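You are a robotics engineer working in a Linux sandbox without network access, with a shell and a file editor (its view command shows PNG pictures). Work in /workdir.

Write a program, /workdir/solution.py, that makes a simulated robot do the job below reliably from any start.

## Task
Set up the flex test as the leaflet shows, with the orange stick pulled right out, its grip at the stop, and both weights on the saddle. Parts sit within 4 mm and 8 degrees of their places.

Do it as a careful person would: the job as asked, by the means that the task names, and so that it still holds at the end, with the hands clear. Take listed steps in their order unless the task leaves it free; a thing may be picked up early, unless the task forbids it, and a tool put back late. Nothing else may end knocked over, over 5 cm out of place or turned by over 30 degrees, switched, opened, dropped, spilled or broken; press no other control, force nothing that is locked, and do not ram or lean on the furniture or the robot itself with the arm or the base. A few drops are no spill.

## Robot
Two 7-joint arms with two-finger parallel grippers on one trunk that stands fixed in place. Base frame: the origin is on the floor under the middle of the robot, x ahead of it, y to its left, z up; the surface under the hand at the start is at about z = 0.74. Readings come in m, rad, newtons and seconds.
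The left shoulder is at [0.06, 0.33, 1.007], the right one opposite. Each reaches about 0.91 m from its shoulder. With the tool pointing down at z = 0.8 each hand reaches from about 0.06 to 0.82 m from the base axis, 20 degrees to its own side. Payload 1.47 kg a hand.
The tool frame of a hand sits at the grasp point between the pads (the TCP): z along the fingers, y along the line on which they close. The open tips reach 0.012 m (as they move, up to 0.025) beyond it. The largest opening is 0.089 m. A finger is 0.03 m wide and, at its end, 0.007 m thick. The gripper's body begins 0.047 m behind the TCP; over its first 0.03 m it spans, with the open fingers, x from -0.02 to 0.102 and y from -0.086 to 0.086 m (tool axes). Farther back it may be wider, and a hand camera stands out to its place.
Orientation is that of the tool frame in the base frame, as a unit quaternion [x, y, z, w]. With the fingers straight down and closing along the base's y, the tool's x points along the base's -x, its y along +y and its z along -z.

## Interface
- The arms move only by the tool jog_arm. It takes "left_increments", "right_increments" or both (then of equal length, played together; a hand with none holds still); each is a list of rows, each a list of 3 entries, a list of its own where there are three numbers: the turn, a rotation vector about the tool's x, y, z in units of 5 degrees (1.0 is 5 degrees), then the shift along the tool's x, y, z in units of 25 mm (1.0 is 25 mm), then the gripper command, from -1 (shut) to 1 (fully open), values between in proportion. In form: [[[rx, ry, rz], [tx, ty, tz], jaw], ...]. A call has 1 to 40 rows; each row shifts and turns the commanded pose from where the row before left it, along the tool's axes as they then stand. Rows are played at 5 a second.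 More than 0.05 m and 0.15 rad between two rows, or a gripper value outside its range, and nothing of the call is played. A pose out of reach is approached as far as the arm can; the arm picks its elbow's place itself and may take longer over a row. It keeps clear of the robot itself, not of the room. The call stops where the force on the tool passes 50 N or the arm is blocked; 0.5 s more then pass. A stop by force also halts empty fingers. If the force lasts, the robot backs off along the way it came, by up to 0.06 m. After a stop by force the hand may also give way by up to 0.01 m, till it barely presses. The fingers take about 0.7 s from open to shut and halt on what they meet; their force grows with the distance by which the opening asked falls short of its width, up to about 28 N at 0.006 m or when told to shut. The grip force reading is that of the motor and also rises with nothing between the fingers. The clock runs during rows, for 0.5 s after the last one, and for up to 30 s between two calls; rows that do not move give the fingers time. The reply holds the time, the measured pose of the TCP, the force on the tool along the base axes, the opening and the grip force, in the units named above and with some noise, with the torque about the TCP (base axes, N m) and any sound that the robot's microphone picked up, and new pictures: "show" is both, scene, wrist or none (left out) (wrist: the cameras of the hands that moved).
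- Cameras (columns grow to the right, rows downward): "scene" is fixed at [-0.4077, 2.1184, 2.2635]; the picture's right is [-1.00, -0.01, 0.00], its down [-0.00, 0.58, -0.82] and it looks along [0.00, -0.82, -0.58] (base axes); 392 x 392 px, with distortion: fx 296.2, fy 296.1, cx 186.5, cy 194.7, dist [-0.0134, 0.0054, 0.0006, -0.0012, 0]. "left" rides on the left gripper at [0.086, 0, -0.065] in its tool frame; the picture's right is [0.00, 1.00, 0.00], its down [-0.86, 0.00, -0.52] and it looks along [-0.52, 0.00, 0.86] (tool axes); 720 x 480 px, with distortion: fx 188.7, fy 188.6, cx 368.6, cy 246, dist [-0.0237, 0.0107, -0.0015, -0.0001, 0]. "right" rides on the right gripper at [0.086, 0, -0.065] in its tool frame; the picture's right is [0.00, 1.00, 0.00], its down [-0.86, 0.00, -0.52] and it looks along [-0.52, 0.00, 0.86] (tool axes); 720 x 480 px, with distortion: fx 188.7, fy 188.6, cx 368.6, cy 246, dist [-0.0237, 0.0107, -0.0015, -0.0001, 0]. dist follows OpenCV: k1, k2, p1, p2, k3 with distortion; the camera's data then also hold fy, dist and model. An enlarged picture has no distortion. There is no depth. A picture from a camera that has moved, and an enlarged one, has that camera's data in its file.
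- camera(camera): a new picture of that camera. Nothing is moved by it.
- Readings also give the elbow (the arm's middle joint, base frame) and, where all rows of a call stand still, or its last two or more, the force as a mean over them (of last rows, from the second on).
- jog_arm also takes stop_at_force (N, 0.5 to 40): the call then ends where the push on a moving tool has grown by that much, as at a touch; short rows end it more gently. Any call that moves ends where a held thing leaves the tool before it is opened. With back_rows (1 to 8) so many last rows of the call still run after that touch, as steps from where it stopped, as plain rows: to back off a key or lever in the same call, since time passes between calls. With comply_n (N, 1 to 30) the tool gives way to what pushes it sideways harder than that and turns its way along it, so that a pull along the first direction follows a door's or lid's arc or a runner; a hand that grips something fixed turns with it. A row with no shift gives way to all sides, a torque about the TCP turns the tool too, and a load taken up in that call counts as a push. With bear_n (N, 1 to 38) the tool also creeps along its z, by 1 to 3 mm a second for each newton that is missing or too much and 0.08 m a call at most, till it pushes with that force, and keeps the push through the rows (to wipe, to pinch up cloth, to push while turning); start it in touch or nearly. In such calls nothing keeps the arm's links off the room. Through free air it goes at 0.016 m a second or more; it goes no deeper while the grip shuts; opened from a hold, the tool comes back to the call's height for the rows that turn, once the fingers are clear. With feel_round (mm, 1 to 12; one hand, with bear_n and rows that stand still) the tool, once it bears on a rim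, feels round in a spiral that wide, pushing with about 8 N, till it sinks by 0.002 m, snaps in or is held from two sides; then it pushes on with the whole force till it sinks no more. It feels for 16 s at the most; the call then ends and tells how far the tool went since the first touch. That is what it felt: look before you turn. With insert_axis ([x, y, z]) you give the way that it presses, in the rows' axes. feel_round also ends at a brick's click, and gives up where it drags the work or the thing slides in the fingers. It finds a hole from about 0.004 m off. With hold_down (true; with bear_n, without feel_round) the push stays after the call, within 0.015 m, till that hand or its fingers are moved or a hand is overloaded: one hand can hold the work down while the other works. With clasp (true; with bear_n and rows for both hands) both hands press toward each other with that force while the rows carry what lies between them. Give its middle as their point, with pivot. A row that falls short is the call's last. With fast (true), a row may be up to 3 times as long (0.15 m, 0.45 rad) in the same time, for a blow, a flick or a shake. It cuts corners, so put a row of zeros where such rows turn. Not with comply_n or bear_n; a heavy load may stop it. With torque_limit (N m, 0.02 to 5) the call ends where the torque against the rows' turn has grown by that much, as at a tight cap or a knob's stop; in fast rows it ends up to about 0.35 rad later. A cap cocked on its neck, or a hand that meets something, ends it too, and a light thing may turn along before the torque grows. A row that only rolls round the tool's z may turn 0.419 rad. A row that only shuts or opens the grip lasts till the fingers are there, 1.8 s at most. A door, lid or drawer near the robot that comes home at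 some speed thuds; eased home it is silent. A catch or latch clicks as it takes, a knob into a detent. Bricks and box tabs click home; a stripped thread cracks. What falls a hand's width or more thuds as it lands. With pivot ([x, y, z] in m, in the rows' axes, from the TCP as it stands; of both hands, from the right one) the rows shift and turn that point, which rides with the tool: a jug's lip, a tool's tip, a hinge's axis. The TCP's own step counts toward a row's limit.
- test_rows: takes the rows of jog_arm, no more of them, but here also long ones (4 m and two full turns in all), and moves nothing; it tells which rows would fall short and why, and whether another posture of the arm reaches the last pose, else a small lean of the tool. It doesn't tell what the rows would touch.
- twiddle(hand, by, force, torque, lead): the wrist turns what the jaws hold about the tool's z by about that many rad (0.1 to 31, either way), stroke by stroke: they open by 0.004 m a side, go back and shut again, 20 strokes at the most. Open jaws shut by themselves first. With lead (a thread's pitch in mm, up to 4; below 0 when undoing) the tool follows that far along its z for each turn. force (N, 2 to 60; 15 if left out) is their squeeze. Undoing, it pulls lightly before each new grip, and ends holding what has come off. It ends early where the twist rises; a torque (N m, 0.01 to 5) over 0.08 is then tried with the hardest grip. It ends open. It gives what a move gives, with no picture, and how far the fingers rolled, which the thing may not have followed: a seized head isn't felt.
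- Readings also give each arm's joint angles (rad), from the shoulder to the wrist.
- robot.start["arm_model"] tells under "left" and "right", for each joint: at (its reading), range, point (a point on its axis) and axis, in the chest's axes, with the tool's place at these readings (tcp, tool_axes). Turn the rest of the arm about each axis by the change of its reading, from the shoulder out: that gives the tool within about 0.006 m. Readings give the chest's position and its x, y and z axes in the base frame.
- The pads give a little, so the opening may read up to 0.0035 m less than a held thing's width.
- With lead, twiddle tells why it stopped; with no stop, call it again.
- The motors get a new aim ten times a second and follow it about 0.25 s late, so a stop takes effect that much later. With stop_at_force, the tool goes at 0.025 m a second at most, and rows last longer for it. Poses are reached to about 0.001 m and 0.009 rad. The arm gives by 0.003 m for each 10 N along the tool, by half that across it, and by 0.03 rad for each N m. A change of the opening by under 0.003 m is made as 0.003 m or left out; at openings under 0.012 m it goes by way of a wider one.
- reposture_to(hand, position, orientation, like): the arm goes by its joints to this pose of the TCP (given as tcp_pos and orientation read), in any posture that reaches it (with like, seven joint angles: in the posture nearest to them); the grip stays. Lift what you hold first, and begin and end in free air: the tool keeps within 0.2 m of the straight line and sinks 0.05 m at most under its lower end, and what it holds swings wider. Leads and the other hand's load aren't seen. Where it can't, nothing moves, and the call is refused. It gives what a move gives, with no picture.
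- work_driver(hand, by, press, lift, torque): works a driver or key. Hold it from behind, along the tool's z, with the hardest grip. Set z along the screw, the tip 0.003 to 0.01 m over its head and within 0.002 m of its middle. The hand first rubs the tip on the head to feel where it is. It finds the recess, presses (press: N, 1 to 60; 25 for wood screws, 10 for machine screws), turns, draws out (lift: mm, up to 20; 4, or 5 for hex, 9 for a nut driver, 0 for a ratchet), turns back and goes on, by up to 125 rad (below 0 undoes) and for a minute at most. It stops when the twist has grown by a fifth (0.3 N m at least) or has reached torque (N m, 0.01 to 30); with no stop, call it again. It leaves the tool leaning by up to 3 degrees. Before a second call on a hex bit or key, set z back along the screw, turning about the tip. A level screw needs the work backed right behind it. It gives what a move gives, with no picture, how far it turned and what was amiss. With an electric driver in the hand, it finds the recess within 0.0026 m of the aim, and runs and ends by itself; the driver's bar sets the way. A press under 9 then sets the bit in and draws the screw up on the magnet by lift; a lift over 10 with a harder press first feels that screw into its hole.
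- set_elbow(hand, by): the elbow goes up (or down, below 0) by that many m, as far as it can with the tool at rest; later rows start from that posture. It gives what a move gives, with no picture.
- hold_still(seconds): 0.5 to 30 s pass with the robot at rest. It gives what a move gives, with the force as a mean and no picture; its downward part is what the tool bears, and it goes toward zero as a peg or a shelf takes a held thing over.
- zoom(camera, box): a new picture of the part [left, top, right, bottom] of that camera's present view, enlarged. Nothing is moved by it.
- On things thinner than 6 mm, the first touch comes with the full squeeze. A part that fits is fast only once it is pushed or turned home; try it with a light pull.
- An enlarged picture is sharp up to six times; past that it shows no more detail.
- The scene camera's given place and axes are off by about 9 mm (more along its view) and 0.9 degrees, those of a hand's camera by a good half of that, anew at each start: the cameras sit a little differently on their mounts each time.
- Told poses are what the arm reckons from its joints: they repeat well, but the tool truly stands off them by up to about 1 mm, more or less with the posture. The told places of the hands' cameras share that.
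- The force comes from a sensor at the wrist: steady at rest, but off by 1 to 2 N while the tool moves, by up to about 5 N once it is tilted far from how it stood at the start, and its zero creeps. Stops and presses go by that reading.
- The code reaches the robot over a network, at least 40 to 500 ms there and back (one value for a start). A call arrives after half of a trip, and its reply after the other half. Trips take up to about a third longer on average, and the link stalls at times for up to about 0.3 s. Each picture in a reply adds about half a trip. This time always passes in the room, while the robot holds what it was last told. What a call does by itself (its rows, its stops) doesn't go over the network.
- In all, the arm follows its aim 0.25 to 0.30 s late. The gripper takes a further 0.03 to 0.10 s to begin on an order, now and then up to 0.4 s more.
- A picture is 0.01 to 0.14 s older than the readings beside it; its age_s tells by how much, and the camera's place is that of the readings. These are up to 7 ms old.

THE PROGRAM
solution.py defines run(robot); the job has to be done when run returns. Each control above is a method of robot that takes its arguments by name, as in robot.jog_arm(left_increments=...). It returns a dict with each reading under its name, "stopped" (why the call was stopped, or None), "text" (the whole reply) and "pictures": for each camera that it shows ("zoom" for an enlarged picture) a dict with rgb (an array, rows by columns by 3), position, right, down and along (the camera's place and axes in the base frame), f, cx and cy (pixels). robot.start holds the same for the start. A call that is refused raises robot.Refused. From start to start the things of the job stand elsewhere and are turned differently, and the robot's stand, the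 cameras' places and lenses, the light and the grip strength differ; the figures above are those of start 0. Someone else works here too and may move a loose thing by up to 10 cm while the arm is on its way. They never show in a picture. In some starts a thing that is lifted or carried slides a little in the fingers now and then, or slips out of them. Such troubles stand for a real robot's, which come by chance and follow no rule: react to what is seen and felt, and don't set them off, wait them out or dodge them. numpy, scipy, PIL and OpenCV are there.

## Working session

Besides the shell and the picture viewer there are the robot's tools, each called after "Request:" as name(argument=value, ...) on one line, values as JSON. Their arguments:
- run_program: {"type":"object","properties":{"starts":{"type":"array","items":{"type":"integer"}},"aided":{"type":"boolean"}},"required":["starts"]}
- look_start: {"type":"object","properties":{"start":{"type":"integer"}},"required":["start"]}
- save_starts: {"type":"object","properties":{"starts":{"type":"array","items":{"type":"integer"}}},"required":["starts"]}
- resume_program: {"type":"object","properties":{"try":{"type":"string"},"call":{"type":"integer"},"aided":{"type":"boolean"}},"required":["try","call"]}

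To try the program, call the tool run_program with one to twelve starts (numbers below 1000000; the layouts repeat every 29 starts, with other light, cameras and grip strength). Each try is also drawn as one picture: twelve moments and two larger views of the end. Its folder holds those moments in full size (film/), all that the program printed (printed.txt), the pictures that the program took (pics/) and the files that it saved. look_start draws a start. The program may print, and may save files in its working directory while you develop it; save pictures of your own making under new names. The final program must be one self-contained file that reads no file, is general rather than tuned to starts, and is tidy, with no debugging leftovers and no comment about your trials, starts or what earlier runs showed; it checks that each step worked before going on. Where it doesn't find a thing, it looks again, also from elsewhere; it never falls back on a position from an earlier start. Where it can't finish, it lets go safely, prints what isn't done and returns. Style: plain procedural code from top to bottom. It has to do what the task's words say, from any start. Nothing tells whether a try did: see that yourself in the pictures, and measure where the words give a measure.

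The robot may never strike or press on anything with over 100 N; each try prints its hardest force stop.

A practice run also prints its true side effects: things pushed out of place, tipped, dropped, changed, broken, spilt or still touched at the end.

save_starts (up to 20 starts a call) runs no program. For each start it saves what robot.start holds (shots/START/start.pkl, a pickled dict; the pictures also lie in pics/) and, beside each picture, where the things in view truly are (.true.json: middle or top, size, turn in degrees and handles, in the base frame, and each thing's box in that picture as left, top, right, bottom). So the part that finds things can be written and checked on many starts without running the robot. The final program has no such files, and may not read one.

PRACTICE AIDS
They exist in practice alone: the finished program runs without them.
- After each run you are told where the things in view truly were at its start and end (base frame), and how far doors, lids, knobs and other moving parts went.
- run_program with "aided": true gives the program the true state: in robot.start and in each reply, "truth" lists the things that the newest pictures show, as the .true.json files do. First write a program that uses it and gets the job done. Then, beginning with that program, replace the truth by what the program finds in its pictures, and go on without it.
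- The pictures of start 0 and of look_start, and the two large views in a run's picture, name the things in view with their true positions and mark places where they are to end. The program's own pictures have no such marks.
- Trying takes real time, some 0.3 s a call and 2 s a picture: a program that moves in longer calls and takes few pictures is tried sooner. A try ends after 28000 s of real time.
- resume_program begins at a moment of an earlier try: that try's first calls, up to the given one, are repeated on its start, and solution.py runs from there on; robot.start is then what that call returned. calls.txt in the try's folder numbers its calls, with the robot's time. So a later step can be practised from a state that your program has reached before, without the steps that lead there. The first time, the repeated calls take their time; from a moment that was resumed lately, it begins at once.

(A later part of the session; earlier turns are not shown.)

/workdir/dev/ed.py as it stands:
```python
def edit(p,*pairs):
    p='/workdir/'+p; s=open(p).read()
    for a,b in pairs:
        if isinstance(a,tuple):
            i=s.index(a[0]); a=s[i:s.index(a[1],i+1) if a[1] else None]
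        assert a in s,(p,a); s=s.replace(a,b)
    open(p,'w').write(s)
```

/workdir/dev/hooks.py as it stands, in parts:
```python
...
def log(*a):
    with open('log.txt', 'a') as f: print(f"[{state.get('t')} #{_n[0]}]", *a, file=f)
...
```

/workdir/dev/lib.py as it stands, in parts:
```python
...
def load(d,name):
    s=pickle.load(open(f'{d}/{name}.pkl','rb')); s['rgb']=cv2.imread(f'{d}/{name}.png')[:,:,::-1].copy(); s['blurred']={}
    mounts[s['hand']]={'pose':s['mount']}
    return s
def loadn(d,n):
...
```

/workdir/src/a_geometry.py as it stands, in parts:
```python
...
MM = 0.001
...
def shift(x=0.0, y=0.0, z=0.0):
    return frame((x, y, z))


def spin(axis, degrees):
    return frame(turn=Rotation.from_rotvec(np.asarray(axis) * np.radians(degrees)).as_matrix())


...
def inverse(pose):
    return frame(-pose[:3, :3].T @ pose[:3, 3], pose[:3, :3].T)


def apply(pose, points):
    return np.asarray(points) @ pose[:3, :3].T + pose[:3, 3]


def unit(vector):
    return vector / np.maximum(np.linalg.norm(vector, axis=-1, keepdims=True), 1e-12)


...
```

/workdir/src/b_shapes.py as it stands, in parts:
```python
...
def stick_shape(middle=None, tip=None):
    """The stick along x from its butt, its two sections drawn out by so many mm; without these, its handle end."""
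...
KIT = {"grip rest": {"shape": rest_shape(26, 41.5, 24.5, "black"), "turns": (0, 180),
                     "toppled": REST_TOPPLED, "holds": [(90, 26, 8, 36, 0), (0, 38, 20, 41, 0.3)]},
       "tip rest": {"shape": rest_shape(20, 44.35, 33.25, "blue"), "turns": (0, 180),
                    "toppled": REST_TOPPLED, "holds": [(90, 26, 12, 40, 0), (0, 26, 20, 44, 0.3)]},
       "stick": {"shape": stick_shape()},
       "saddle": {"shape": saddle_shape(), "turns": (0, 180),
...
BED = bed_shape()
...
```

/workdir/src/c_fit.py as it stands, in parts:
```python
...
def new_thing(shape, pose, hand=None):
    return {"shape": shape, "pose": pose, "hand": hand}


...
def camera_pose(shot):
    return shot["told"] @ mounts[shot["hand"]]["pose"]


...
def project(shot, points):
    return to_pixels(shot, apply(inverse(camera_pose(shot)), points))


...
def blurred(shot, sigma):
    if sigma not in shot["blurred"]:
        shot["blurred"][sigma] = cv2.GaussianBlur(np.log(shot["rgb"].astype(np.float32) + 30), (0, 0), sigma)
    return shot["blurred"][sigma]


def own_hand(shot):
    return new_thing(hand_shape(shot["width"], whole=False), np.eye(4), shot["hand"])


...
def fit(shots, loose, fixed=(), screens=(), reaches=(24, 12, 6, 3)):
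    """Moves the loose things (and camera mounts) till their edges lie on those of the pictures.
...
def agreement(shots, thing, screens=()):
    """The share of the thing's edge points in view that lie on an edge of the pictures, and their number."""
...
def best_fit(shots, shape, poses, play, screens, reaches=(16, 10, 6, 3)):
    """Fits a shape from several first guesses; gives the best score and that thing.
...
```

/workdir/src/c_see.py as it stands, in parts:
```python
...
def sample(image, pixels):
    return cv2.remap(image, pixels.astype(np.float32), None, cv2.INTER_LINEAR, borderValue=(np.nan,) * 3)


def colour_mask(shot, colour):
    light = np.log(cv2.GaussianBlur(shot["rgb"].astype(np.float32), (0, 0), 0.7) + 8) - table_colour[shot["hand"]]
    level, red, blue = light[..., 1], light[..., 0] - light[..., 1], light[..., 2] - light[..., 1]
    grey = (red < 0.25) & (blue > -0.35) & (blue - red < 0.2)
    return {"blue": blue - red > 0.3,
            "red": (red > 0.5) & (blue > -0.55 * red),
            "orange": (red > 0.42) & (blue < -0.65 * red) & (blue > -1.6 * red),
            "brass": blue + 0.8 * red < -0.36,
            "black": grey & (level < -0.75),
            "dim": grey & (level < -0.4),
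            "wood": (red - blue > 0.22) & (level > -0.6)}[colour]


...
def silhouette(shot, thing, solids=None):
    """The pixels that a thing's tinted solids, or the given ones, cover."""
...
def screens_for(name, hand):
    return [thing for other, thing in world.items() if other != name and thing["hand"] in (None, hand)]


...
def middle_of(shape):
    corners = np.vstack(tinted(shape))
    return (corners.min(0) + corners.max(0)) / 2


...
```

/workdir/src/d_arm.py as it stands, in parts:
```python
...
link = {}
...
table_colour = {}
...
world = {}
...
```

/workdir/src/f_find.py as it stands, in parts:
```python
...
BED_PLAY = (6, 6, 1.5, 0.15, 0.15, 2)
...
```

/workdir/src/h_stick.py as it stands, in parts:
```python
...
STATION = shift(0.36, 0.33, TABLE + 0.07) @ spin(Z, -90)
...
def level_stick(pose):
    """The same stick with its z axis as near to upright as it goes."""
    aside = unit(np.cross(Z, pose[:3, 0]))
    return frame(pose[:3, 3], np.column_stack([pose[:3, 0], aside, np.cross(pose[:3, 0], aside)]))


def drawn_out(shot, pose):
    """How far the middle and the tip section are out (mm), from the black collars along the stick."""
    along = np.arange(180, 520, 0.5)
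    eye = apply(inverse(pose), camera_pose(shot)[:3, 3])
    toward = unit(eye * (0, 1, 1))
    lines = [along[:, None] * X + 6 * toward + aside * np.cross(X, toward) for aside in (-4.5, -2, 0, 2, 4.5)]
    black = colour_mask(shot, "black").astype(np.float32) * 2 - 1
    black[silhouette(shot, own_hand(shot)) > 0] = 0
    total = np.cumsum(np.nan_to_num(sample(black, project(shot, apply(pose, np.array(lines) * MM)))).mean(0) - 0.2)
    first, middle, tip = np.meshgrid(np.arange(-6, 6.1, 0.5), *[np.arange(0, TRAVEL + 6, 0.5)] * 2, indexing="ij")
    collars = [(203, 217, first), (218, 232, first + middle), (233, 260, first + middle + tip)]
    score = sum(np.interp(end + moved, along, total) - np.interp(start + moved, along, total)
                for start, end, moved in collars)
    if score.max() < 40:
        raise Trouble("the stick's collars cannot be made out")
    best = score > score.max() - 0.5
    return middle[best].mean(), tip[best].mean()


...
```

```bash
cd /workdir && cat build.sh dev/hooks.py dev/none.py dev/sum.sh dev/show.py dev/multi.py dev/resume.py dev/lib.py dev/ed.py; cat /tmp/a.py; ls runs | tail -30; nproc
```

```text
#!/bin/bash
cd /workdir; if [ "$1" = final ]; then cat src/*.py > solution.py; else cat src/*.py dev/hooks.py $1 > solution.py; fi; python3 -c "import solution" && wc -l solution.py


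# ==== dev hooks
import sys as _sys, pickle as _pk, os as _os, time as _time
np.set_printoptions(precision=2, suppress=True, linewidth=170)
_n = [0]
def log(*a):
    with open('log.txt', 'a') as f: print(f"[{state.get('t')} #{_n[0]}]", *a, file=f)
_call = call
def call(control, **kw):
    r = _call(control, **kw); _n[0] += 1
    if r.get('truth'): link['truth'] = r['truth']
    if control == 'reposture_to': log('REPOSTURE',kw['hand'],np.degrees(r[kw['hand']+'_joint angles']).round(),r['stopped'],r[kw['hand']+'_tcp_pos'])
    if control == 'jog_arm':
        h = 'left' if 'left_increments' in kw else 'right'
        log('  jog', h, len(kw[h + '_increments']), {k: v for k, v in kw.items() if 'incr' not in k}, r[h + '_tcp_pos'], 'F', r[h + '_force'], 'J', np.degrees(r[h + '_joint angles']).round().astype(int), 'w', r[h + '_gripper_width'], r[h + '_grip_force'], (r['stopped'] or '').replace('the force on the tool changed by as much as was asked','TOUCH').split('; the commanded')[0],
            ' '.join(l for l in r['text'].split('\n') if not l.startswith(('left_', 'right_', 't:', 'chest', 'stopped')) and 'joints allow' not in l)[:300])
    return r
_shoot = shoot
def shoot(hand, box=None):
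    s = _shoot(hand, box); s['n'] = _n[0]; s['mount'] = mounts[hand]['pose']
    d = {k: v for k, v in s.items() if k != 'rgb'}
    d['world'] = {n: {k: v for k, v in t.items() if k != 'shape'} for n, t in world.items()}; d['table_colour'] = dict(table_colour); d['mounted']=list(mounted); d['mounts']={h:m['pose'] for h,m in mounts.items()}; d['truth'] = link.get('truth')
    _pk.dump(d, open(f'shot{_n[0]:03d}.pkl', 'wb'))
    cv2.imwrite(f'shot{_n[0]:03d}.jpg', s['rgb'][:, :, ::-1], [cv2.IMWRITE_JPEG_QUALITY, 96, cv2.IMWRITE_JPEG_SAMPLING_FACTOR, cv2.IMWRITE_JPEG_SAMPLING_FACTOR_444])
    return s
def six(T): return untwist(T) * [1e3, 1e3, 1e3, 57.296, 57.296, 57.296]
_TN={'grip rest':'grip rest','tip rest':'tip rest','saddle':'load saddle','first weight':'disc weight','second weight':'disc weight','bed':'flex test bed','stick':'orange test stick'}
def vs_truth(name):
    if name not in world or name not in _TN: return ''
    P=pose_of(name); c=apply(P,{'bed':(0,0,.057),'stick':(.1085,0,0)}.get(name,middle_of(world[name]['shape'])))
    ts=[t for t in link.get('truth',[]) if t['name']==_TN[name]]
    me=f"at {(c*1e3).round(1)} yaw {bearing(P[:,0]):.1f} tilt {slope(P):.1f}"
    if not ts: return me
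    t=min(ts,key=lambda t:np.linalg.norm(c-t['centre']))
    return me+f" | err {((c-t['centre'])*1e3).round(1)} tyaw {t.get('yaw')} ttilt {t.get('tilt')}"
def _wrap(fn,after):
    f=globals()[fn]
    def g(*a,**k):
        t0=_time.time()
        try: r=f(*a,**k)
        except Trouble as e:
            if not hasattr(e,'seen'): e.seen=1; log('TROUBLE in',fn,e)
            raise
        m=after(r,*a,**k)
        if m is not None: log(fn,m,f'({_time.time()-t0:.1f}s)')
        return r
    globals()[fn]=g
_wrap('calibrate',lambda r,h:f"{h} {r} {six(mounts[h]['pose'])}")
_wrap('recognise',lambda r,s,n,g,*a,**k:f"   {n} n={len(g)} score {r[0]:.2f}")
_wrap('best_fit',lambda r,*a:f"   score {r[0]:.2f}")
_wrap('look_at',lambda r,h,n,p:f"{h} {n} {r} {vs_truth(n)}")
_wrap('find',lambda r,n:f"{n} bed {vs_truth('bed')} known {list(world)}")
_wrap('refit_bed',lambda r,h,x:vs_truth('bed'))
_wrap('look_in_hand',lambda r,h:f"{held_by(h)} grasp {six(inverse(world[held_by(h)]['pose']) @ DOWN)} {vs_truth(held_by(h))}")
_wrap('plan_pick',lambda r,n,s:f"{n} {r['hand']} direct {r['direct']} cost {r['cost']:.1f} w {r['grasp']['width']:.3f} lean {180-slope(r['tool']):.0f} yaw {lean_and_yaw(r['tool'])[1]:.0f}")
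_wrap('is_seated',lambda r,h,n:f"{n} {r} {six(inverse(seat_of(n)[0])@world[n]['pose']) if n in world else ''} {vs_truth(n)}")
for _f in ('travel','pick','seat_part','set_aside','close_on','mount_part','empty_hands','park','in_place'): _wrap(_f,lambda r,*a,**k:None)
_wrap('drawn_out',lambda r,s,p:f"{np.round(r,1)} {[(t['name'][18:],t.get('slid_to') or t.get('joint') or t) for t in link.get('truth',[]) if 'section' in t['name']][:0]}")
_wrap('look_at_held_stick',lambda r:f"grasp {six(inverse(world['stick']['pose']) @ DOWN @ spin(Z,180))} pitch {np.degrees(np.arcsin(pose_of('stick')[2,0])):.2f} {vs_truth('stick')}")
_wrap('stick_from_right',lambda r,*p:f"{six(inverse(pose_of('stick'))@r[1])}")
_wrap('survey_stick',lambda r:f"{vs_truth('stick')}")
_wrap('agreement',lambda r,s,t,*a:f"   agreement {r[0]:.2f} {r[1]}" if _sys._getframe(2).f_code.co_name in ('is_seated','survey_stick') else None)
_wrap('stick_is_laid',lambda r:f"{r} {apply(inverse(stick_seat()), along_stick(0, 450)).ravel() / MM if 'stick' in world else ''}")
for _f in ('take_stick','pull_out','lay_stick'): _wrap(_f,lambda r,*a,**k:None)
_wrap('can_follow',lambda r,h,p:None if r else f'CANNOT {h} {p[-1][:3,3]}')
_ph=press_home
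def press_home(h,home,entry):
    n=_n[0]; r=_ph(h,home,entry); log('press_home',held_by(h),h,r,'calls',_n[0]-n,'off(tool axes)',six(inverse(home)@tool(h)),'F',state[h+'_force']); return r

#!/bin/bash
# sum.sh RUN: one-line-per-event summary
for d in /workdir/runs/$1*; do echo "== $(basename $d) $(grep -c . $d/calls.txt) calls; press: $(grep press_home $d/log.txt | sed -E 's/.*(left|right) (True|False) calls ([0-9]+).*/\1\2\3/; s/left/L/; s/right/R/; s/True//; s/False/!/' | tr '\n' ' ') gap: $(grep stick_is_laid $d/log.txt | sed -E 's/.*(True|False) \[ *([-0-9.]+).*/\1/' | tr '\n' ' ')"
grep -E "TROUBLE|CANNOT|REPOSTURE|out of reach|left the tool|thud" $d/log.txt | sed -E 's/ F \[.*J \[[^]]*\]//' | cut -c1-${2:-170}; done
# show.py run n[:colourname] ... -> /tmp/m.png with believed edges (state at the NEXT shot if n+)
exec(open('/workdir/dev/lib.py').read())
d=glob.glob('/workdir/runs/'+sys.argv[1]+'*')[0]; ims=[]
for a in sys.argv[2:]:
    n,_,name=a.partition(':'); plain=n.endswith('-'); nxt=n.endswith('+'); n=int(n.strip('+-'))
    s=loadn(d,n)
    if nxt:
        m=min(k for k in [int(os.path.basename(f)[4:7]) for f in glob.glob(d+'/shot*.pkl')] if k>n); keep=dict(mounts); loadn(d,m); mounts.update(keep)
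    im=s['rgb'][:,:,::-1].copy()
    if name:
        v=evidence(s,name,(world[name] if name in world else KIT[name])['shape']['colours'][0]); im=np.dstack([np.where(v==0,128,0),np.where(v>0,255,im[...,1]//2),im[...,2]//2]).astype(np.uint8)
    if not plain: draw(s,list(world.values()),im,(0,0,255) if name else (0,255,0))
    cv2.putText(im,a,(5,20),0,.7,(255,0,255),2); ims.append(cv2.resize(im,(720,480)))
c=2 if len(ims)>1 else 1
while len(ims)%c: ims.append(ims[0]*0)
M=np.vstack([np.hstack(ims[i:i+c]) for i in range(0,len(ims),c)])
if len(ims)>2: M=cv2.resize(M,None,fx=.8,fy=.8,interpolation=cv2.INTER_AREA)
cv2.imwrite('/tmp/m.png',M)
# multi.py run:n[+-][:name] ... -> /tmp/m.png (3 per row, small)
import sys,subprocess,cv2,numpy as np
ims=[]
for a in sys.argv[1:]:
    r,_,rest=a.partition('/')
    subprocess.run(['python3','/workdir/dev/show.py',r,rest],check=True)
    im=cv2.imread('/tmp/m.png'); cv2.putText(im,r,(5,470),0,.7,(255,0,255),2); ims.append(im)
c=2 if len(ims)<=4 else 3
while len(ims)%c: ims.append(ims[0]*0)
M=np.vstack([np.hstack(ims[i:i+c]) for i in range(0,len(ims),c)])
f=min(1,1400/M.shape[1]) if len(ims)>2 else .8
cv2.imwrite('/tmp/m.png',cv2.resize(M,None,fx=f if c==3 else .8,fy=f if c==3 else .8,interpolation=cv2.INTER_AREA))
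# resume.py RUN n "code": writes dev/run_r.py that restores the beliefs at shot n of that run and runs code
import glob,pickle,sys,os,base64,textwrap
d=glob.glob('/workdir/runs/'+sys.argv[1]+'*')[0]; n=int(sys.argv[2])
mo={}
for f in sorted(glob.glob(d+'/shot*.pkl')):
    k=int(os.path.basename(f)[4:-4])
    if k<=n: s=pickle.load(open(f,'rb')); mo.update(s.get('mounts') or {s['hand']:s['mount']})
blob=base64.b64encode(pickle.dumps({'mounts':mo,'world':s['world'],'tc':s['table_colour'],'mounted':s.get('mounted',[])})).decode()
open('/workdir/dev/run_r.py','w').write(f'''
def run(robot):
    import base64
    B=_pk.loads(base64.b64decode("{blob}"))
    link['robot']=robot; state.update({{k:v for k,v in robot.start.items() if k!='pictures'}}); link['wide']={{}}
    table_colour.update(B['tc'])
    call('hold_still',seconds=0.5)
    for h in SIDE: mounts[h]={{'pose':B['mounts'][h]}}; bias[h]=np.zeros(3); jaws[h]=opening(h)
    for k,t in B['world'].items():
        sh={{'bed':BED,'leaflet':leaflet_shape(),'board':board_shape(300,160)}}.get(k) or KIT[k]['shape']
        if k=='stick' and 'drawn' in t: sh=stick_shape(*t['drawn'])
        world[k]=dict(t,shape=sh)
        if t['hand']: jaws[t['hand']]=0
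    mounted.extend(B['mounted'])
    for h in SIDE: link['wide'][h]=shoot(h)
    try:
{textwrap.indent(sys.argv[3],' '*8)}
    except Trouble as e: print('TROUBLE',e)
''')
os.system('/workdir/build.sh dev/run_r.py')
import glob,pickle,json,sys,os,time
exec(''.join(open(f).read() for f in sorted(glob.glob('/workdir/src/*.py'))))
np.set_printoptions(precision=2, suppress=True, linewidth=170)
def six(T): return untwist(T) * [1e3, 1e3, 1e3, 57.296, 57.296, 57.296]
def load(d,name):
    s=pickle.load(open(f'{d}/{name}.pkl','rb')); s['rgb']=cv2.imread(f'{d}/{name}.png')[:,:,::-1].copy(); s['blurred']={}
    mounts[s['hand']]={'pose':s['mount']}
    return s
def loadn(d,n):
    s=pickle.load(open(f'{d}/shot{n:03d}.pkl','rb')); s['blurred']={}
    s['rgb']=cv2.imread(f'{d}/shot{n:03d}.jpg')[:,:,::-1].copy()
    mounts[s['hand']]={'pose':s['mount']}; table_colour.update(s['table_colour']); world.clear()
    for k,t in s['world'].items():
        sh={'bed':BED,'leaflet':leaflet_shape(),'board':board_shape(300,160)}.get(k) or KIT[k]['shape']
        if k=='stick' and 'drawn' in t: sh=stick_shape(*t['drawn'])
        world[k]=dict(t,shape=sh)
    return s
def draw(s,things,im=None,col=(0,255,0)):
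    im=s['rgb'][:,:,::-1].copy() if im is None else im
    for t in things:
        if t['hand'] not in (None,s['hand']): continue
        for p in visible_edges(s,t,things)[2]:
            cv2.circle(im,(int(round(p[0])),int(round(p[1]))),1,col,-1)
    return im
DIRS=sorted(glob.glob('/workdir/runs/008_*')+glob.glob('/workdir/runs/009_*'))
def edit(p,*pairs):
    p='/workdir/'+p; s=open(p).read()
    for a,b in pairs:
        if isinstance(a,tuple):
            i=s.index(a[0]); a=s[i:s.index(a[1],i+1) if a[1] else None]
        assert a in s,(p,a); s=s.replace(a,b)
    open(p,'w').write(s)
exec(open('/workdir/dev/lib.py').read())
import re
TN={'grip rest':'grip rest','tip rest':'tip rest','saddle':'load saddle','first weight':'disc weight','second weight':'disc weight'}
bad=0;n=0
for d in sorted(glob.glob('/workdir/runs/023*')):
    for m in re.finditer(r'#(\d+)\] look_at \w+ (.*?) True at \[(.*?)\]',open(d+'/log.txt').read()):
        k,name,p=int(m[1]),m[2],np.array(m[3].split(),float)/1e3
        if name=='stick' or k>260: continue
        s=loadn(d,k); sc,t=recognise_part(s,name,p)
        c=apply(t['pose'],middle_of(t['shape'])); tr=min([x for x in s['truth'] if x['name']==TN[name]],key=lambda x:np.linalg.norm(c-x['centre']))
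        e=(c-tr['centre'])*1e3; n+=1
        if np.abs(e).max()>2.8 or abs(slope(t['pose'])-tr['tilt'])>4 or sc<.7: print(d[-7:],k,name,round(sc,2),e,round(slope(t['pose'])),tr['tilt'])
print(n)
009_start23
009_start26
009_start27
009_start4
009_start7
010_start0
011_start0
012_start0
013_start0
014_start0
015_start1
016_start1
017_start1
018_start1
019_start1
020_start1
021_start1
021_start2
021_start5
022_start1
023_start0
023_start10
023_start11
023_start12
023_start3
023_start4
023_start6
023_start7
023_start8
023_start9
2
```

```bash
cd /workdir && python3 dev/multi.py "023_start10/27-" "023_start10/27-:grip rest" 023_start12/186- 023_start11/121- && dev/sum.sh 023 | head -120
```

```text
== 023_start0 723 calls; press: L2 R3  gap: True 
[88.5 #51] TROUBLE in seat_part the left hand met something
[127.4 #65] REPOSTURE left [  6. -23. -39. 122. -15.  77. -56.] None [0.3595, 0.58, 1.0397]
[384.7 #179]   jog right 7 {} [0.6795, -0.2133, 0.8024] w 0.0081 17.2 stopped in row 6 (right hand): the held thing left the tool 
[384.7 #179] TROUBLE in pick the saddle slipped out of the right hand
[487.1 #236] TROUBLE in find not found: bed
[582.6 #290] TROUBLE in find not found: bed
[678.5 #344] TROUBLE in find not found: bed
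[771.4 #398] TROUBLE in find not found: bed
[866.5 #452] TROUBLE in find not found: bed
[955.2 #506] TROUBLE in find not found: bed
[1042.8 #560] TROUBLE in find not found: bed
== 023_start10 686 calls; press: L3 R2 R3  gap: True 
[110.0 #70] TROUBLE in refit_bed the bed is not where it was
[296.3 #152] TROUBLE in plan_pick no hand can get at the first weight
[302.1 #154]   jog right 7 {} [0.5366, 0.2052, 0.9725] w 0.0724 0.1  right hand out of reach, approached as far as the arm can: row 5 (row 5: the arm is stretched; short 
[389.4 #209] TROUBLE in find not found: bed
[471.8 #263] TROUBLE in find not found: bed
[554.2 #317] TROUBLE in find not found: bed
[637.4 #371] TROUBLE in find not found: bed
[715.9 #425] TROUBLE in find not found: bed
[799.3 #479] TROUBLE in find not found: bed
[874.5 #533] TROUBLE in find not found: bed
== 023_start11 353 calls; press: L2 R2  gap: 
[94.5 #49] REPOSTURE left [  6. -23. -39. 122. -14.  76. -57.] None [0.36, 0.5799, 1.0399]
[212.3 #97]   jog left 17 {} [0.538, 0.317, 0.8973] w 0.0 23.1 stopped in row 14 (left hand): the held thing left the tool heard: thud
[212.3 #97] TROUBLE in travel the stick slipped out of the left hand
[258.3 #121] TROUBLE in take_stick the left hand cannot get at the stick
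[299.6 #143] TROUBLE in take_stick the left hand cannot get at the stick
[340.5 #165] TROUBLE in take_stick the left hand cannot get at the stick
[381.5 #187] TROUBLE in take_stick the left hand cannot get at the stick
[422.7 #209] TROUBLE in take_stick the left hand cannot get at the stick
[464.4 #231] TROUBLE in take_stick the left hand cannot get at the stick
[470.7 #233] REPOSTURE left [  6. -23. -38. 122. -14.  76. -57.] None [0.3601, 0.58, 1.0397]
[508.0 #254] TROUBLE in take_stick the left hand cannot get at the stick
== 023_start12 453 calls; press: L2 R2  gap: 
[156.2 #91]   jog left 29 {} [0.359, 0.1879, 0.8536] w 0.0 22.7 stopped in row 27 (left hand): the held thing left the tool heard: thud
[156.2 #91] TROUBLE in travel the stick slipped out of the left hand
[210.1 #124] TROUBLE in take_stick the left hand cannot get at the stick
[260.4 #155] TROUBLE in take_stick the left hand cannot get at the stick
[310.9 #186] TROUBLE in drawn_out the stick's collars cannot be made out
[361.6 #217] TROUBLE in drawn_out the stick's collars cannot be made out
[412.3 #248] TROUBLE in drawn_out the stick's collars cannot be made out
[462.9 #280] TROUBLE in take_stick the left hand cannot get at the stick
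[514.1 #312] TROUBLE in drawn_out the stick's collars cannot be made out
== 023_start3 667 calls; press: L2 R3  gap: True 
[292.3 #132] TROUBLE in look_in_hand the saddle cannot be made out between the fingers
[405.1 #191] TROUBLE in find not found: bed
[497.8 #245] TROUBLE in find not found: bed
[590.2 #299] TROUBLE in find not found: bed
[684.0 #353] TROUBLE in find not found: bed
[710.2 #367] REPOSTURE right [  8. -30. -32. 128. -16.  78. -47.] None [0.3598, -0.5199, 1.0399]
[775.7 #408] TROUBLE in find not found: bed
[867.2 #462] TROUBLE in find not found: bed
[952.8 #516] TROUBLE in find not found: bed
== 023_start4 249 calls; press: L2 R2 R3 L3 L3  gap: True True 
[210.7 #97] REPOSTURE right [  9. -30. -33. 128. -16.  78. -47.] None [0.3602, -0.5198, 1.0398]
== 023_start6 661 calls; press: L2 R2 R3  gap: True 
[241.8 #123] REPOSTURE left [  6. -23. -39. 122. -15.  76. -56.] None [0.36, 0.5801, 1.0399]
[296.0 #147] TROUBLE in plan_pick no hand can get at the first weight
[386.4 #204] TROUBLE in find not found: bed
[468.1 #258] TROUBLE in find not found: bed
[535.4 #300] REPOSTURE right [  9. -30. -33. 128. -16.  78. -47.] None [0.3594, -0.5202, 1.0404]
[553.2 #313] TROUBLE in find not found: bed
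[614.2 #352] TROUBLE in plan_pick no hand can get at the first weight
[691.3 #406] TROUBLE in find not found: bed
[771.1 #460] TROUBLE in find not found: bed
[850.1 #514] TROUBLE in find not found: bed
== 023_start7 253 calls; press: L4 R4 L3 L3 L2  gap: True True 
== 023_start8 300 calls; press: L2 R2 R5 L4 L4  gap: True True 
[102.0 #49] REPOSTURE left [  6. -23. -39. 122. -15.  77. -56.] None [0.3601, 0.5793, 1.0403]
[210.1 #95] TROUBLE in drawn_out the stick's collars cannot be made out
== 023_start9 656 calls; press: L2 R2 R4  gap: True 
[302.6 #142] TROUBLE in plan_pick no hand can get at the first weight
[410.6 #199] TROUBLE in find not found: bed
[484.3 #238] TROUBLE in plan_pick no hand can get at the first weight
[578.9 #292] TROUBLE in find not found: bed
[677.7 #346] TROUBLE in find not found: bed
[772.2 #400] TROUBLE in find not found: bed
[869.7 #454] TROUBLE in find not found: bed
[957.8 #503] REPOSTURE left [  6. -23. -39. 122. -15.  77. -57.] None [0.3595, 0.5804, 1.04]
[963.4 #509] TROUBLE in find not found: bed
```

View /tmp/m.png

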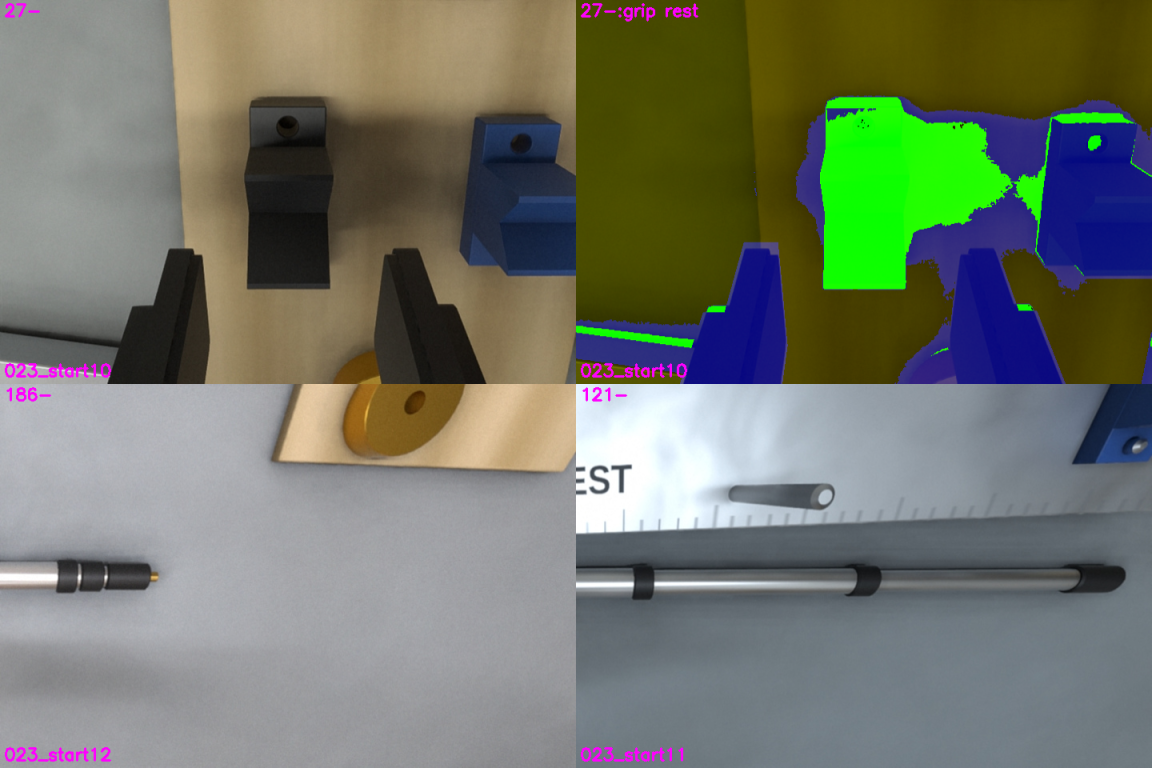

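```bash
cd /workdir && cat > /tmp/b.py <<'EOF'
exec(open('/workdir/dev/lib.py').read())
import re
def chan(shot):
    light = np.log(cv2.GaussianBlur(shot["rgb"].astype(np.float32), (0, 0), 0.7) + 8) - table_colour[shot["hand"]]
    return light[..., 1], light[..., 0] - light[..., 1], light[..., 2] - light[..., 1]
for d in sorted(glob.glob('/workdir/runs/02[13]*')):
    for m in re.finditer(r'#(\d+)\] look_at \w+ (grip rest) (True|False)',open(d+'/log.txt').read()):
        k=int(m[1])
        if k>60: continue
        s=loadn(d,k)
        tr=[x for x in s['truth'] if x['name']=='grip rest']
        if not tr: continue
        tr=tr[0]
        sh=KIT['grip rest']['shape']
        best=None
        for add in (0,90):
            t=new_thing(sh,shift(*tr['centre'])@spin(Z,tr['yaw']+add)@shift(*-middle_of(sh)))
            fit([s],[(t,(4,4,2,1,1,2))]); a=agreement([s],t)[0]
            if best is None or a>best[0]: best=(a,t)
        a,t=best
        if a<.6: continue
        sil=silhouette(s,t); hand=cv2.dilate(silhouette(s,own_hand(s)),np.ones((9,9)))>0
        ins=(cv2.erode(sil,np.ones((5,5)))>0)&~hand; out=(cv2.dilate(sil,np.ones((61,61)))>0)&~(cv2.dilate(sil,np.ones((7,7)))>0)&~hand
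        L,R,B=chan(s); dark=out&(L<-.6)
        print(d[-11:],k,round(a,2),'in L',np.percentile(L[ins],[5,50,90,97]),'R-B',np.percentile((R-B)[ins],[5,50,95]),'| out L',np.percentile(L[out],[2,10,50]),'dark R-B',np.percentile((R-B)[dark],[10,50,90]) if dark.sum()>50 else '')
EOF
python3 /tmp/b.py
```

```text
/021_start1 21 0.91 in L [-1.47 -1.1  -0.84 -0.79] R-B [-0.02  0.04  0.41] | out L [-0.59 -0.28  0.03] dark R-B [0.35 0.37 0.39]
/021_start1 28 0.94 in L [-1.7  -1.37 -1.1  -0.97] R-B [-0.    0.08  0.35] | out L [-0.81 -0.75 -0.24] dark R-B [0.44 0.48 0.51]
/021_start2 20 0.99 in L [-1.6  -1.11 -0.79 -0.73] R-B [-0.02  0.02  0.39] | out L [-0.37 -0.23 -0.04] dark R-B [0.43 0.43 0.45]
/021_start2 27 0.89 in L [-1.91 -1.66 -0.9  -0.75] R-B [-0.02  0.05  0.16] | out L [-0.72 -0.54 -0.21] dark R-B [0.35 0.38 0.4 ]
/021_start2 29 0.9 in L [-1.83 -1.37 -0.86 -0.79] R-B [-0.01  0.04  0.28] | out L [-0.7  -0.57 -0.25] dark R-B [0.35 0.39 0.43]
/021_start2 31 1.0 in L [-2.05 -1.75 -1.24 -1.03] R-B [-0.    0.08  0.26] | out L [-0.86 -0.71 -0.45] dark R-B [0.37 0.41 0.45]
/021_start5 20 0.91 in L [-1.59 -1.17 -0.88 -0.84] R-B [-0.02  0.05  0.36] | out L [-0.46 -0.26 -0.  ] dark R-B [0.38 0.4  0.41]
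/021_start5 27 0.94 in L [-1.62 -1.33 -0.65 -0.55] R-B [-0.01  0.08  0.45] | out L [-0.83 -0.69 -0.09] dark R-B [0.45 0.47 0.5 ]
/023_start0 20 0.99 in L [-1.54 -1.15 -0.85 -0.8 ] R-B [-0.02  0.03  0.41] | out L [-0.47 -0.3  -0.07] dark R-B [0.39 0.4  0.42]
/023_start0 28 0.97 in L [-1.81 -1.59 -1.06 -0.87] R-B [0.   0.08 0.33] | out L [-0.87 -0.71 -0.36] dark R-B [0.39 0.43 0.48]
023_start10 20 0.96 in L [-1.49 -1.12 -0.84 -0.8 ] R-B [-0.01  0.04  0.37] | out L [-0.55 -0.27  0.02] dark R-B [0.36 0.37 0.39]
023_start10 27 0.94 in L [-1.94 -1.57 -1.01 -0.78] R-B [0.   0.07 0.3 ] | out L [-1.08 -0.92 -0.3 ] dark R-B [0.37 0.41 0.44]
023_start10 29 0.92 in L [-1.83 -1.46 -0.9  -0.68] R-B [0.01 0.07 0.3 ] | out L [-0.96 -0.81 -0.2 ] dark R-B [0.37 0.4  0.43]
023_start11 21 0.98 in L [-1.63 -1.33 -1.03 -0.99] R-B [-0.01  0.05  0.37] | out L [-0.8  -0.55 -0.22] dark R-B [0.37 0.38 0.4 ]
023_start11 28 0.91 in L [-1.71 -1.4  -0.9  -0.64] R-B [0.   0.05 0.29] | out L [-0.96 -0.81 -0.19] dark R-B [0.42 0.45 0.48]
023_start12 20 0.96 in L [-1.67 -1.21 -0.85 -0.8 ] R-B [-0.01  0.04  0.36] | out L [-0.78 -0.46 -0.05] dark R-B [0.41 0.43 0.45]
023_start12 37 0.99 in L [-1.74 -1.47 -0.87 -0.74] R-B [-0.02  0.08  0.29] | out L [-1.19 -1.1  -0.28] dark R-B [0.48 0.55 0.59]
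/023_start3 21 0.99 in L [-1.49 -1.17 -0.87 -0.82] R-B [-0.01  0.05  0.32] | out L [-0.73 -0.48 -0.06] dark R-B [0.31 0.34 0.37]
/023_start3 28 0.96 in L [-1.9  -1.5  -0.94 -0.86] R-B [-0.02  0.06  0.26] | out L [-1.04 -0.88 -0.33] dark R-B [-0.01  0.31  0.35]
/023_start4 21 0.97 in L [-1.61 -1.28 -0.96 -0.91] R-B [-0.    0.02  0.35] | out L [-1.04 -0.73 -0.1 ] dark R-B [0.29 0.31 0.37]
/023_start4 28 0.93 in L [-1.89 -1.55 -0.94 -0.87] R-B [0.   0.07 0.35] | out L [-1.24 -1.1  -0.24] dark R-B [-1.02  0.35  0.43]
/023_start6 21 1.0 in L [-1.45 -1.14 -0.78 -0.74] R-B [0.   0.03 0.37] | out L [-0.71 -0.47 -0.02] dark R-B [0.31 0.34 0.37]
/023_start6 28 0.93 in L [-1.69 -1.39 -0.65 -0.56] R-B [0.   0.07 0.36] | out L [-0.92 -0.83 -0.14] dark R-B [0.34 0.39 0.43]
/023_start7 21 0.98 in L [-1.65 -1.28 -0.82 -0.77] R-B [-0.03  0.02  0.43] | out L [-0.52 -0.33 -0.11] dark R-B [0.41 0.44 0.45]
/023_start7 28 0.93 in L [-2.09 -1.69 -1.3  -0.98] R-B [0.03 0.13 0.44] | out L [-1.16 -1.05 -0.34] dark R-B [0.46 0.55 0.62]
/023_start8 21 0.96 in L [-1.69 -1.17 -0.81 -0.77] R-B [-0.02  0.02  0.35] | out L [-1.25 -0.39 -0.02] dark R-B [0.4  0.93 1.02]
/023_start8 28 0.93 in L [-1.83 -1.47 -0.76 -0.66] R-B [-0.01  0.06  0.44] | out L [-0.98 -0.84 -0.27] dark R-B [0.39 0.41 0.44]
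/023_start9 20 0.98 in L [-1.62 -1.31 -0.93 -0.89] R-B [-0.03  0.01  0.3 ] | out L [-0.81 -0.49 -0.17] dark R-B [0.33 0.35 0.38]
/023_start9 27 0.95 in L [-1.77 -1.45 -0.93 -0.73] R-B [-0.02  0.03  0.28] | out L [-0.9  -0.84 -0.32] dark R-B [0.34 0.37 0.41]
```

```bash
cd /workdir && cat > /tmp/c.py <<'EOF'
exec(open('/workdir/dev/lib.py').read())
import re, matplotlib; matplotlib.use('Agg'); import matplotlib.pyplot as plt
items=[]
for d in sorted(glob.glob('/workdir/runs/02[13]*')):
    for m in re.finditer(r'#(\d+)\] (drawn_out \[.*?\]|TROUBLE in drawn_out)',open(d+'/log.txt').read()):
        k=int(m[1]); s=loadn(d,k)
        if s['hand']=='right':
            st=world.pop('stick'); pose=level_stick(best_fit([s],stick_shape(120,120),[STATION@shift(y=a*MM) for a in (0,-3,3,-6,6)],(2,3,2,.01,.5,.5),[])[1]['pose'])
        else: pose=world['stick']['pose']
        items.append((d,k,pose,m[2]))
pickle.dump(items,open('/tmp/drawn.pkl','wb')); print(len(items))
rows=[]
for d,k,pose,txt in items:
    s=loadn(d,k)
    along=np.arange(170,520,.33); toward=unit(apply(inverse(pose), camera_pose(s)[:3, 3])*(0,1,1))
    lines=[along[:,None]*X+4*toward+a*np.cross(X,toward) for a in np.linspace(-11,11,15)]
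    im=np.nan_to_num(sample(s['rgb'].astype(np.float32),project(s,apply(pose,np.array(lines)*MM)))).astype(np.uint8)[:,:,::-1]
    im=np.hstack([np.zeros((15,260,3),np.uint8),im]); cv2.putText(im,f"{d[-11:]} {k} {s['hand'][0]} {txt[10:]}",(0,11),0,.36,(255,255,255),1); rows.append(im)
cv2.imwrite('/tmp/m.png',np.vstack(rows))
EOF
python3 /tmp/c.py
```

```text
Traceback (most recent call last):
  File "/tmp/c.py", line 2, in <module>
    import re, matplotlib; matplotlib.use('Agg'); import matplotlib.pyplot as plt
    ^^^^^^^^^^^^^^^^^^^^^
ModuleNotFoundError: No module named 'matplotlib'
```

```bash
cd /workdir && sed -i 's/^import re, matplotlib.*/import re/' /tmp/c.py && python3 /tmp/c.py
```

```text
54
```

View /tmp/m.png

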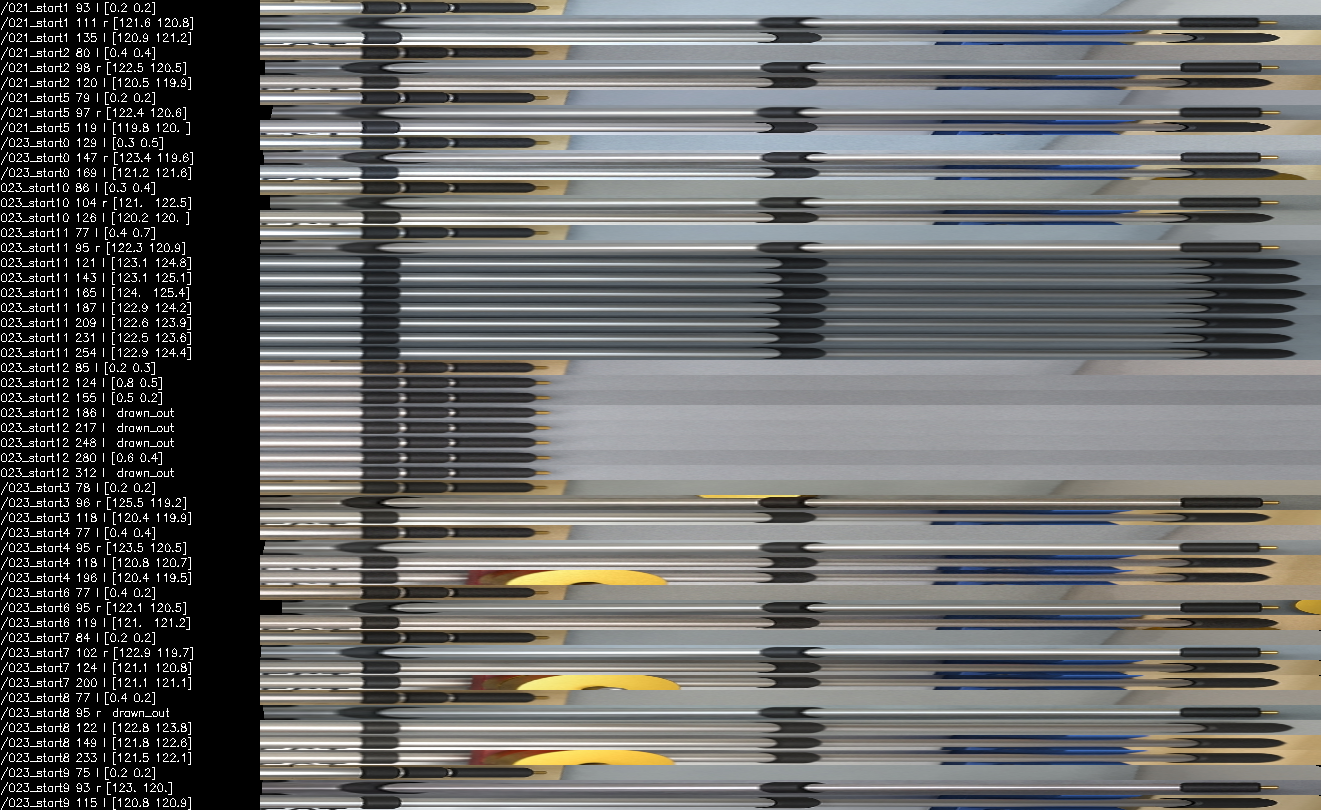

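```bash
cd /workdir && python3 - <<'EOF'
exec(open('/workdir/dev/ed.py').read())
edit('src/c_see.py',('''    grey = (red < 0.25) & (blue > -0.35) & (blue - red < 0.2)
''','''    grey = (red < 0.25) & (blue > -0.35) & (blue - red < 0.2)
    shade = level + 1.8 * np.maximum(red - blue - 0.12, 0)
'''),('''"black": grey & (level < -0.75)''','''"black": grey & (shade < -0.75)'''),('''"dim": grey & (level < -0.4)''','''"dim": grey & (shade < -0.4)'''))
edit('src/h_stick.py',(('''    lines = [along[:, None] * X + 6''','''    first, middle, tip ='''),'''    lines = [along[:, None] * X + 6 * toward + aside * np.cross(X, toward) for aside in (-4.5, -2, 0, 2, 4.5)]
    light = blurred(shot, 0.7).max(2)
    light[silhouette(shot, own_hand(shot)) > 0] = np.nan
    light = sample(light, project(shot, apply(pose, np.array(lines) * MM)))
    light = (light.mean(0) + light.max(0)) / 2
    collar = np.sort(light[(along > 197) & (along < 223)])[12]
    total = np.cumsum(np.nan_to_num(np.clip((collar + 0.45 - light) / 0.2, -1, 1)))
'''),('''    if score.max() < 40:''','''    if score.max() < 50:'''))
EOF
cat > /tmp/d.py <<'EOF'
exec(open('/workdir/dev/lib.py').read().replace("exec(''.join(open(f).read() for f in sorted(glob.glob('/workdir/src/*.py'))))","exec(''.join(open(f).read() for f in sorted(glob.glob('/workdir/src/*.py'))).replace('    if score.max() < 50:','    link[1]=score.max()\\n    if 0:'))"))
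out=[]
for d,k,pose,txt in pickle.load(open('/tmp/drawn.pkl','rb')):
    s=loadn(d,k); r=drawn_out(s,pose); out.append(f"{d[-7:]} {k}{s['hand'][0]} {r[0]:.1f} {r[1]:.1f} s{link[1]:.0f}")
print(' | '.join(out))
EOF
python3 /tmp/d.py; python3 /tmp/a.py
```

```text
_start1 93l 0.4 0.1 s104 | _start1 111r 122.0 122.0 s106 | _start1 135l 120.7 118.9 s105 | _start2 80l 0.4 0.2 s102 | _start2 98r 122.8 121.2 s109 | _start2 120l 120.3 118.5 s103 | _start5 79l 0.2 0.2 s104 | _start5 97r 122.0 123.2 s108 | _start5 119l 120.0 103.3 s105 | _start0 129l 0.2 0.4 s103 | _start0 147r 123.2 121.0 s108 | _start0 169l 121.2 119.2 s104 | start10 86l 0.2 0.4 s101 | start10 104r 121.8 122.0 s109 | start10 126l 120.3 119.2 s103 | start11 77l 0.4 0.2 s102 | start11 95r 122.3 122.8 s108 | start11 121l 123.2 122.8 s103 | start11 143l 123.4 123.2 s103 | start11 165l 124.1 123.0 s103 | start11 187l 123.3 122.7 s103 | start11 209l 123.0 123.0 s103 | start11 231l 122.5 122.7 s103 | start11 254l 123.1 122.1 s103 | start12 85l 0.2 0.3 s100 | start12 124l 0.5 0.8 s103 | start12 155l 0.4 0.7 s103 | start12 186l 0.5 0.5 s103 | start12 217l 0.4 0.4 s103 | start12 248l 0.5 0.5 s103 | start12 280l 0.5 0.5 s103 | start12 312l 0.5 0.8 s103 | _start3 78l 0.2 0.2 s100 | _start3 96r 122.2 122.2 s110 | _start3 118l 120.2 118.8 s102 | _start4 77l 0.4 0.5 s101 | _start4 95r 124.3 121.3 s107 | _start4 118l 120.9 119.5 s102 | _start4 196l 120.5 118.4 s102 | _start6 77l 0.2 0.2 s102 | _start6 95r 119.8 121.0 s108 | _start6 119l 121.1 119.5 s104 | _start7 84l 0.2 0.2 s102 | _start7 102r 123.0 121.2 s108 | _start7 124l 121.2 119.2 s104 | _start7 200l 121.0 119.0 s103 | _start8 77l 0.2 0.2 s101 | _start8 95r 123.4 122.0 s108 | _start8 122l 122.9 121.6 s104 | _start8 149l 122.0 118.8 s103 | _start8 233l 121.7 114.9 s104 |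 _start9 75l 0.2 0.2 s102 | _start9 93r 122.8 121.8 s108 | _start9 115l 120.8 118.5 s105
_start0 174 saddle 0.67 [ 0.25 -0.66 -0.15] 0 0
_start4 25 second weight 0.79 [ 1.73 -2.88  0.26] 0 0
_start6 23 saddle 0.91 [-2.81 -0.68 -0.01] 0 0
_start8 25 second weight 0.67 [ 0.85 -0.01  0.2 ] 0 0
131
```

```bash
cd /workdir && python3 - <<'EOF'
exec(open('/workdir/dev/ed.py').read())
edit('src/h_stick.py',(('''    collars = [(203, 217, first)''','''    if score.max() <'''),'''    stretches = [(203, 217, first, 1), (218, 232, first + middle, 1), (233, 260, first + middle + tip, 1),
                 (261, 269, first + middle + tip, -1)]
    score = sum(dark * (np.interp(end + moved, along, total) - np.interp(start + moved, along, total))
                for start, end, moved, dark in stretches)
'''),('np.arange(180, 520, 0.5)','np.arange(180, 530, 0.5)'))
EOF
python3 /tmp/d.py
```

```text
_start1 93l 0.4 0.1 s120 | _start1 111r 122.0 121.8 s116 | _start1 135l 120.7 121.5 s121 | _start2 80l 0.4 0.2 s118 | _start2 98r 122.8 121.0 s121 | _start2 120l 120.2 120.0 s119 | _start5 79l 0.2 0.2 s120 | _start5 97r 121.9 123.1 s122 | _start5 119l 120.0 120.0 s121 | _start0 129l 0.2 0.4 s119 | _start0 147r 123.2 121.0 s124 | _start0 169l 121.2 122.5 s115 | start10 86l 0.2 0.4 s117 | start10 104r 121.8 122.0 s121 | start10 126l 120.4 120.5 s114 | start11 77l 0.4 0.2 s118 | start11 95r 122.3 122.8 s122 | start11 121l 124.2 125.3 s109 | start11 143l 124.5 125.5 s110 | start11 165l 125.2 125.5 s108 | start11 187l 123.8 125.1 s110 | start11 209l 123.3 125.1 s111 | start11 231l 122.7 124.9 s110 | start11 254l 123.8 125.1 s109 | start12 85l 0.2 0.3 s116 | start12 124l 0.5 0.8 s113 | start12 155l 0.5 0.8 s115 | start12 186l 0.5 0.8 s114 | start12 217l 0.5 0.7 s114 | start12 248l 0.5 0.8 s116 | start12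 280l 0.5 0.8 s115 | start12 312l 0.5 0.8 s114 | _start3 78l 0.2 0.2 s116 | _start3 96r 122.2 122.2 s124 | _start3 118l 120.2 119.5 s118 | _start4 77l 0.4 0.5 s117 | _start4 95r 124.3 121.3 s121 | _start4 118l 121.0 120.5 s118 | _start4 196l 120.5 119.5 s118 | _start6 77l 0.2 0.2 s118 | _start6 95r 119.8 120.3 s115 | _start6 119l 121.2 120.8 s119 | _start7 84l 0.2 0.2 s118 | _start7 102r 123.0 121.2 s122 | _start7 124l 121.1 121.1 s119 | _start7 200l 121.0 120.8 s119 | _start8 77l 0.2 0.2 s117 | _start8 95r 123.5 121.9 s121 | _start8 122l 123.3 124.7 s109 | _start8 149l 122.0 122.8 s118 | _start8 233l 121.8 122.5 s119 | _start9 75l 0.2 0.2 s118 | _start9 93r 122.7 121.7 s123 | _start9 115l 120.8 121.0 s120
```

```bash
cd /workdir && sed -i 's/    if score.max() < 50:/    if score.max() < 75:/' src/h_stick.py && cat > /tmp/e.py <<'EOF'
exec(open('/workdir/dev/lib.py').read())
import re
for d in sorted(glob.glob('/workdir/runs/023*')):
    out=[]
    for m in re.finditer(r'#(\d+)\] (refit_bed|TROUBLE in refit_bed)',open(d+'/log.txt').read()):
        k=int(m[1]); a=loadn(d,k-1); b=loadn(d,k); pose=world['bed']['pose']; hand=a['hand']
        t0=time.time()
        starts = [(0, 0, 0), (-5, 0, 0), (5, 0, 0), *itertools.product((-3, 3), (-2, 2), (-2, 2))]
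        score, bed = best_fit([a,b], BED, [pose @ shift(*np.array(start) * MM) for start in starts[:3]], BED_PLAY, screens_for("bed", hand))
        tr=[t for t in a['truth'] if t['name']=='flex test bed'][0]
        e=(apply(bed['pose'],(0,0,.057))-tr['centre'])*1e3
        out.append(f"{k}{hand[0]} {score:.2f}"+(f"{e.round(1)}" if np.abs(e).max()>2.5 else ''))
    print(d[-7:],' | '.join(out))
EOF
python3 /tmp/e.py
```

```text
_start0 38l 0.94 | 62l 0.95 | 89l 0.84 | 98l 0.80[-0.2  0.4 -2.9] | 112r 0.92 | 121r 0.80 | 152l 0.91 | 156l 0.97 | 171l 0.93
start10 39l 0.87 | 48l 0.79 | 62r 0.89 | 70r 0.69 | 79l 0.85[-0.9 -0.6 -2.7] | 109l 0.91 | 113l 0.98 | 128l 0.96 | 141r 0.90 | 151r 0.81
start11 38l 0.92 | 46l 0.78 | 61r 0.91 | 69r 0.74
start12 47l 0.89 | 55l 0.78 | 69r 0.86 | 77r 0.73
_start3 38l 0.89 | 46l 0.82[ 0.1 -0.4 -2.6] | 60r 0.89 | 70r 0.82 | 101l 0.94[-0.4  1.1 -2.8] | 105l 0.91 | 120l 0.94
_start4 38l 0.92 | 46l 0.83 | 60r 0.89 | 69r 0.78 | 101l 0.93 | 105l 0.93 | 120l 0.94 | 133r 0.92 | 142r 0.81 | 156l 0.84 | 165l 0.82 | 178l 0.82 | 189l 0.83 | 198l 0.90
_start6 38l 0.80[-1.5 -1.8 -2.7] | 47l 0.79[-1.2 -1.5 -3.1] | 61r 0.86 | 69r 0.76 | 100l 0.91[-1.5 -0.9 -2.9] | 106l 0.93 | 121l 0.94 | 135r 0.92 | 146r 0.80 | 346l 0.59[ -3.5 -25.4  -2.3]
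_start7 38l 0.92 | 50l 0.76 | 64r 0.88 | 76r 0.79 | 107l 0.96 | 111l 0.96 | 126l 0.93 | 138l 0.89[-0.5  2.7 -1.8] | 148l 0.78[-0.9  2.8 -1.8] | 161l 0.77[-1.   2.5 -1. ] | 172l 0.88[-0.6  2.7 -1.2] | 185l 0.90[-0.7  2.6 -1.5] | 193l 0.90[-0.7  2.9 -1.4] | 202l 0.88
_start8 38l 0.91 | 46l 0.87 | 61r 0.89 | 69r 0.74 | 131l 0.96[-0.7  1.2 -2.9] | 136l 0.97[-0.6  0.9 -2.7] | 151l 0.93[-1.7  0.  -2.6] | 165r 0.86 | 178r 0.73 | 192l 0.86 | 202l 0.88 | 215l 0.87 | 226l 0.87 | 235l 0.92[-1.7  0.3 -2.5]
_start9 37l 0.86 | 45l 0.79 | 59r 0.89 | 67r 0.75 | 98l 0.96[-1.   1.1 -3.1] | 102l 0.95[-0.7  0.2 -2.6] | 117l 0.92[-2.4 -0.4 -2.5] | 130r 0.95 | 141r 0.84 | 232l 0.67[ -0.2 -34.8  -2.4]
```

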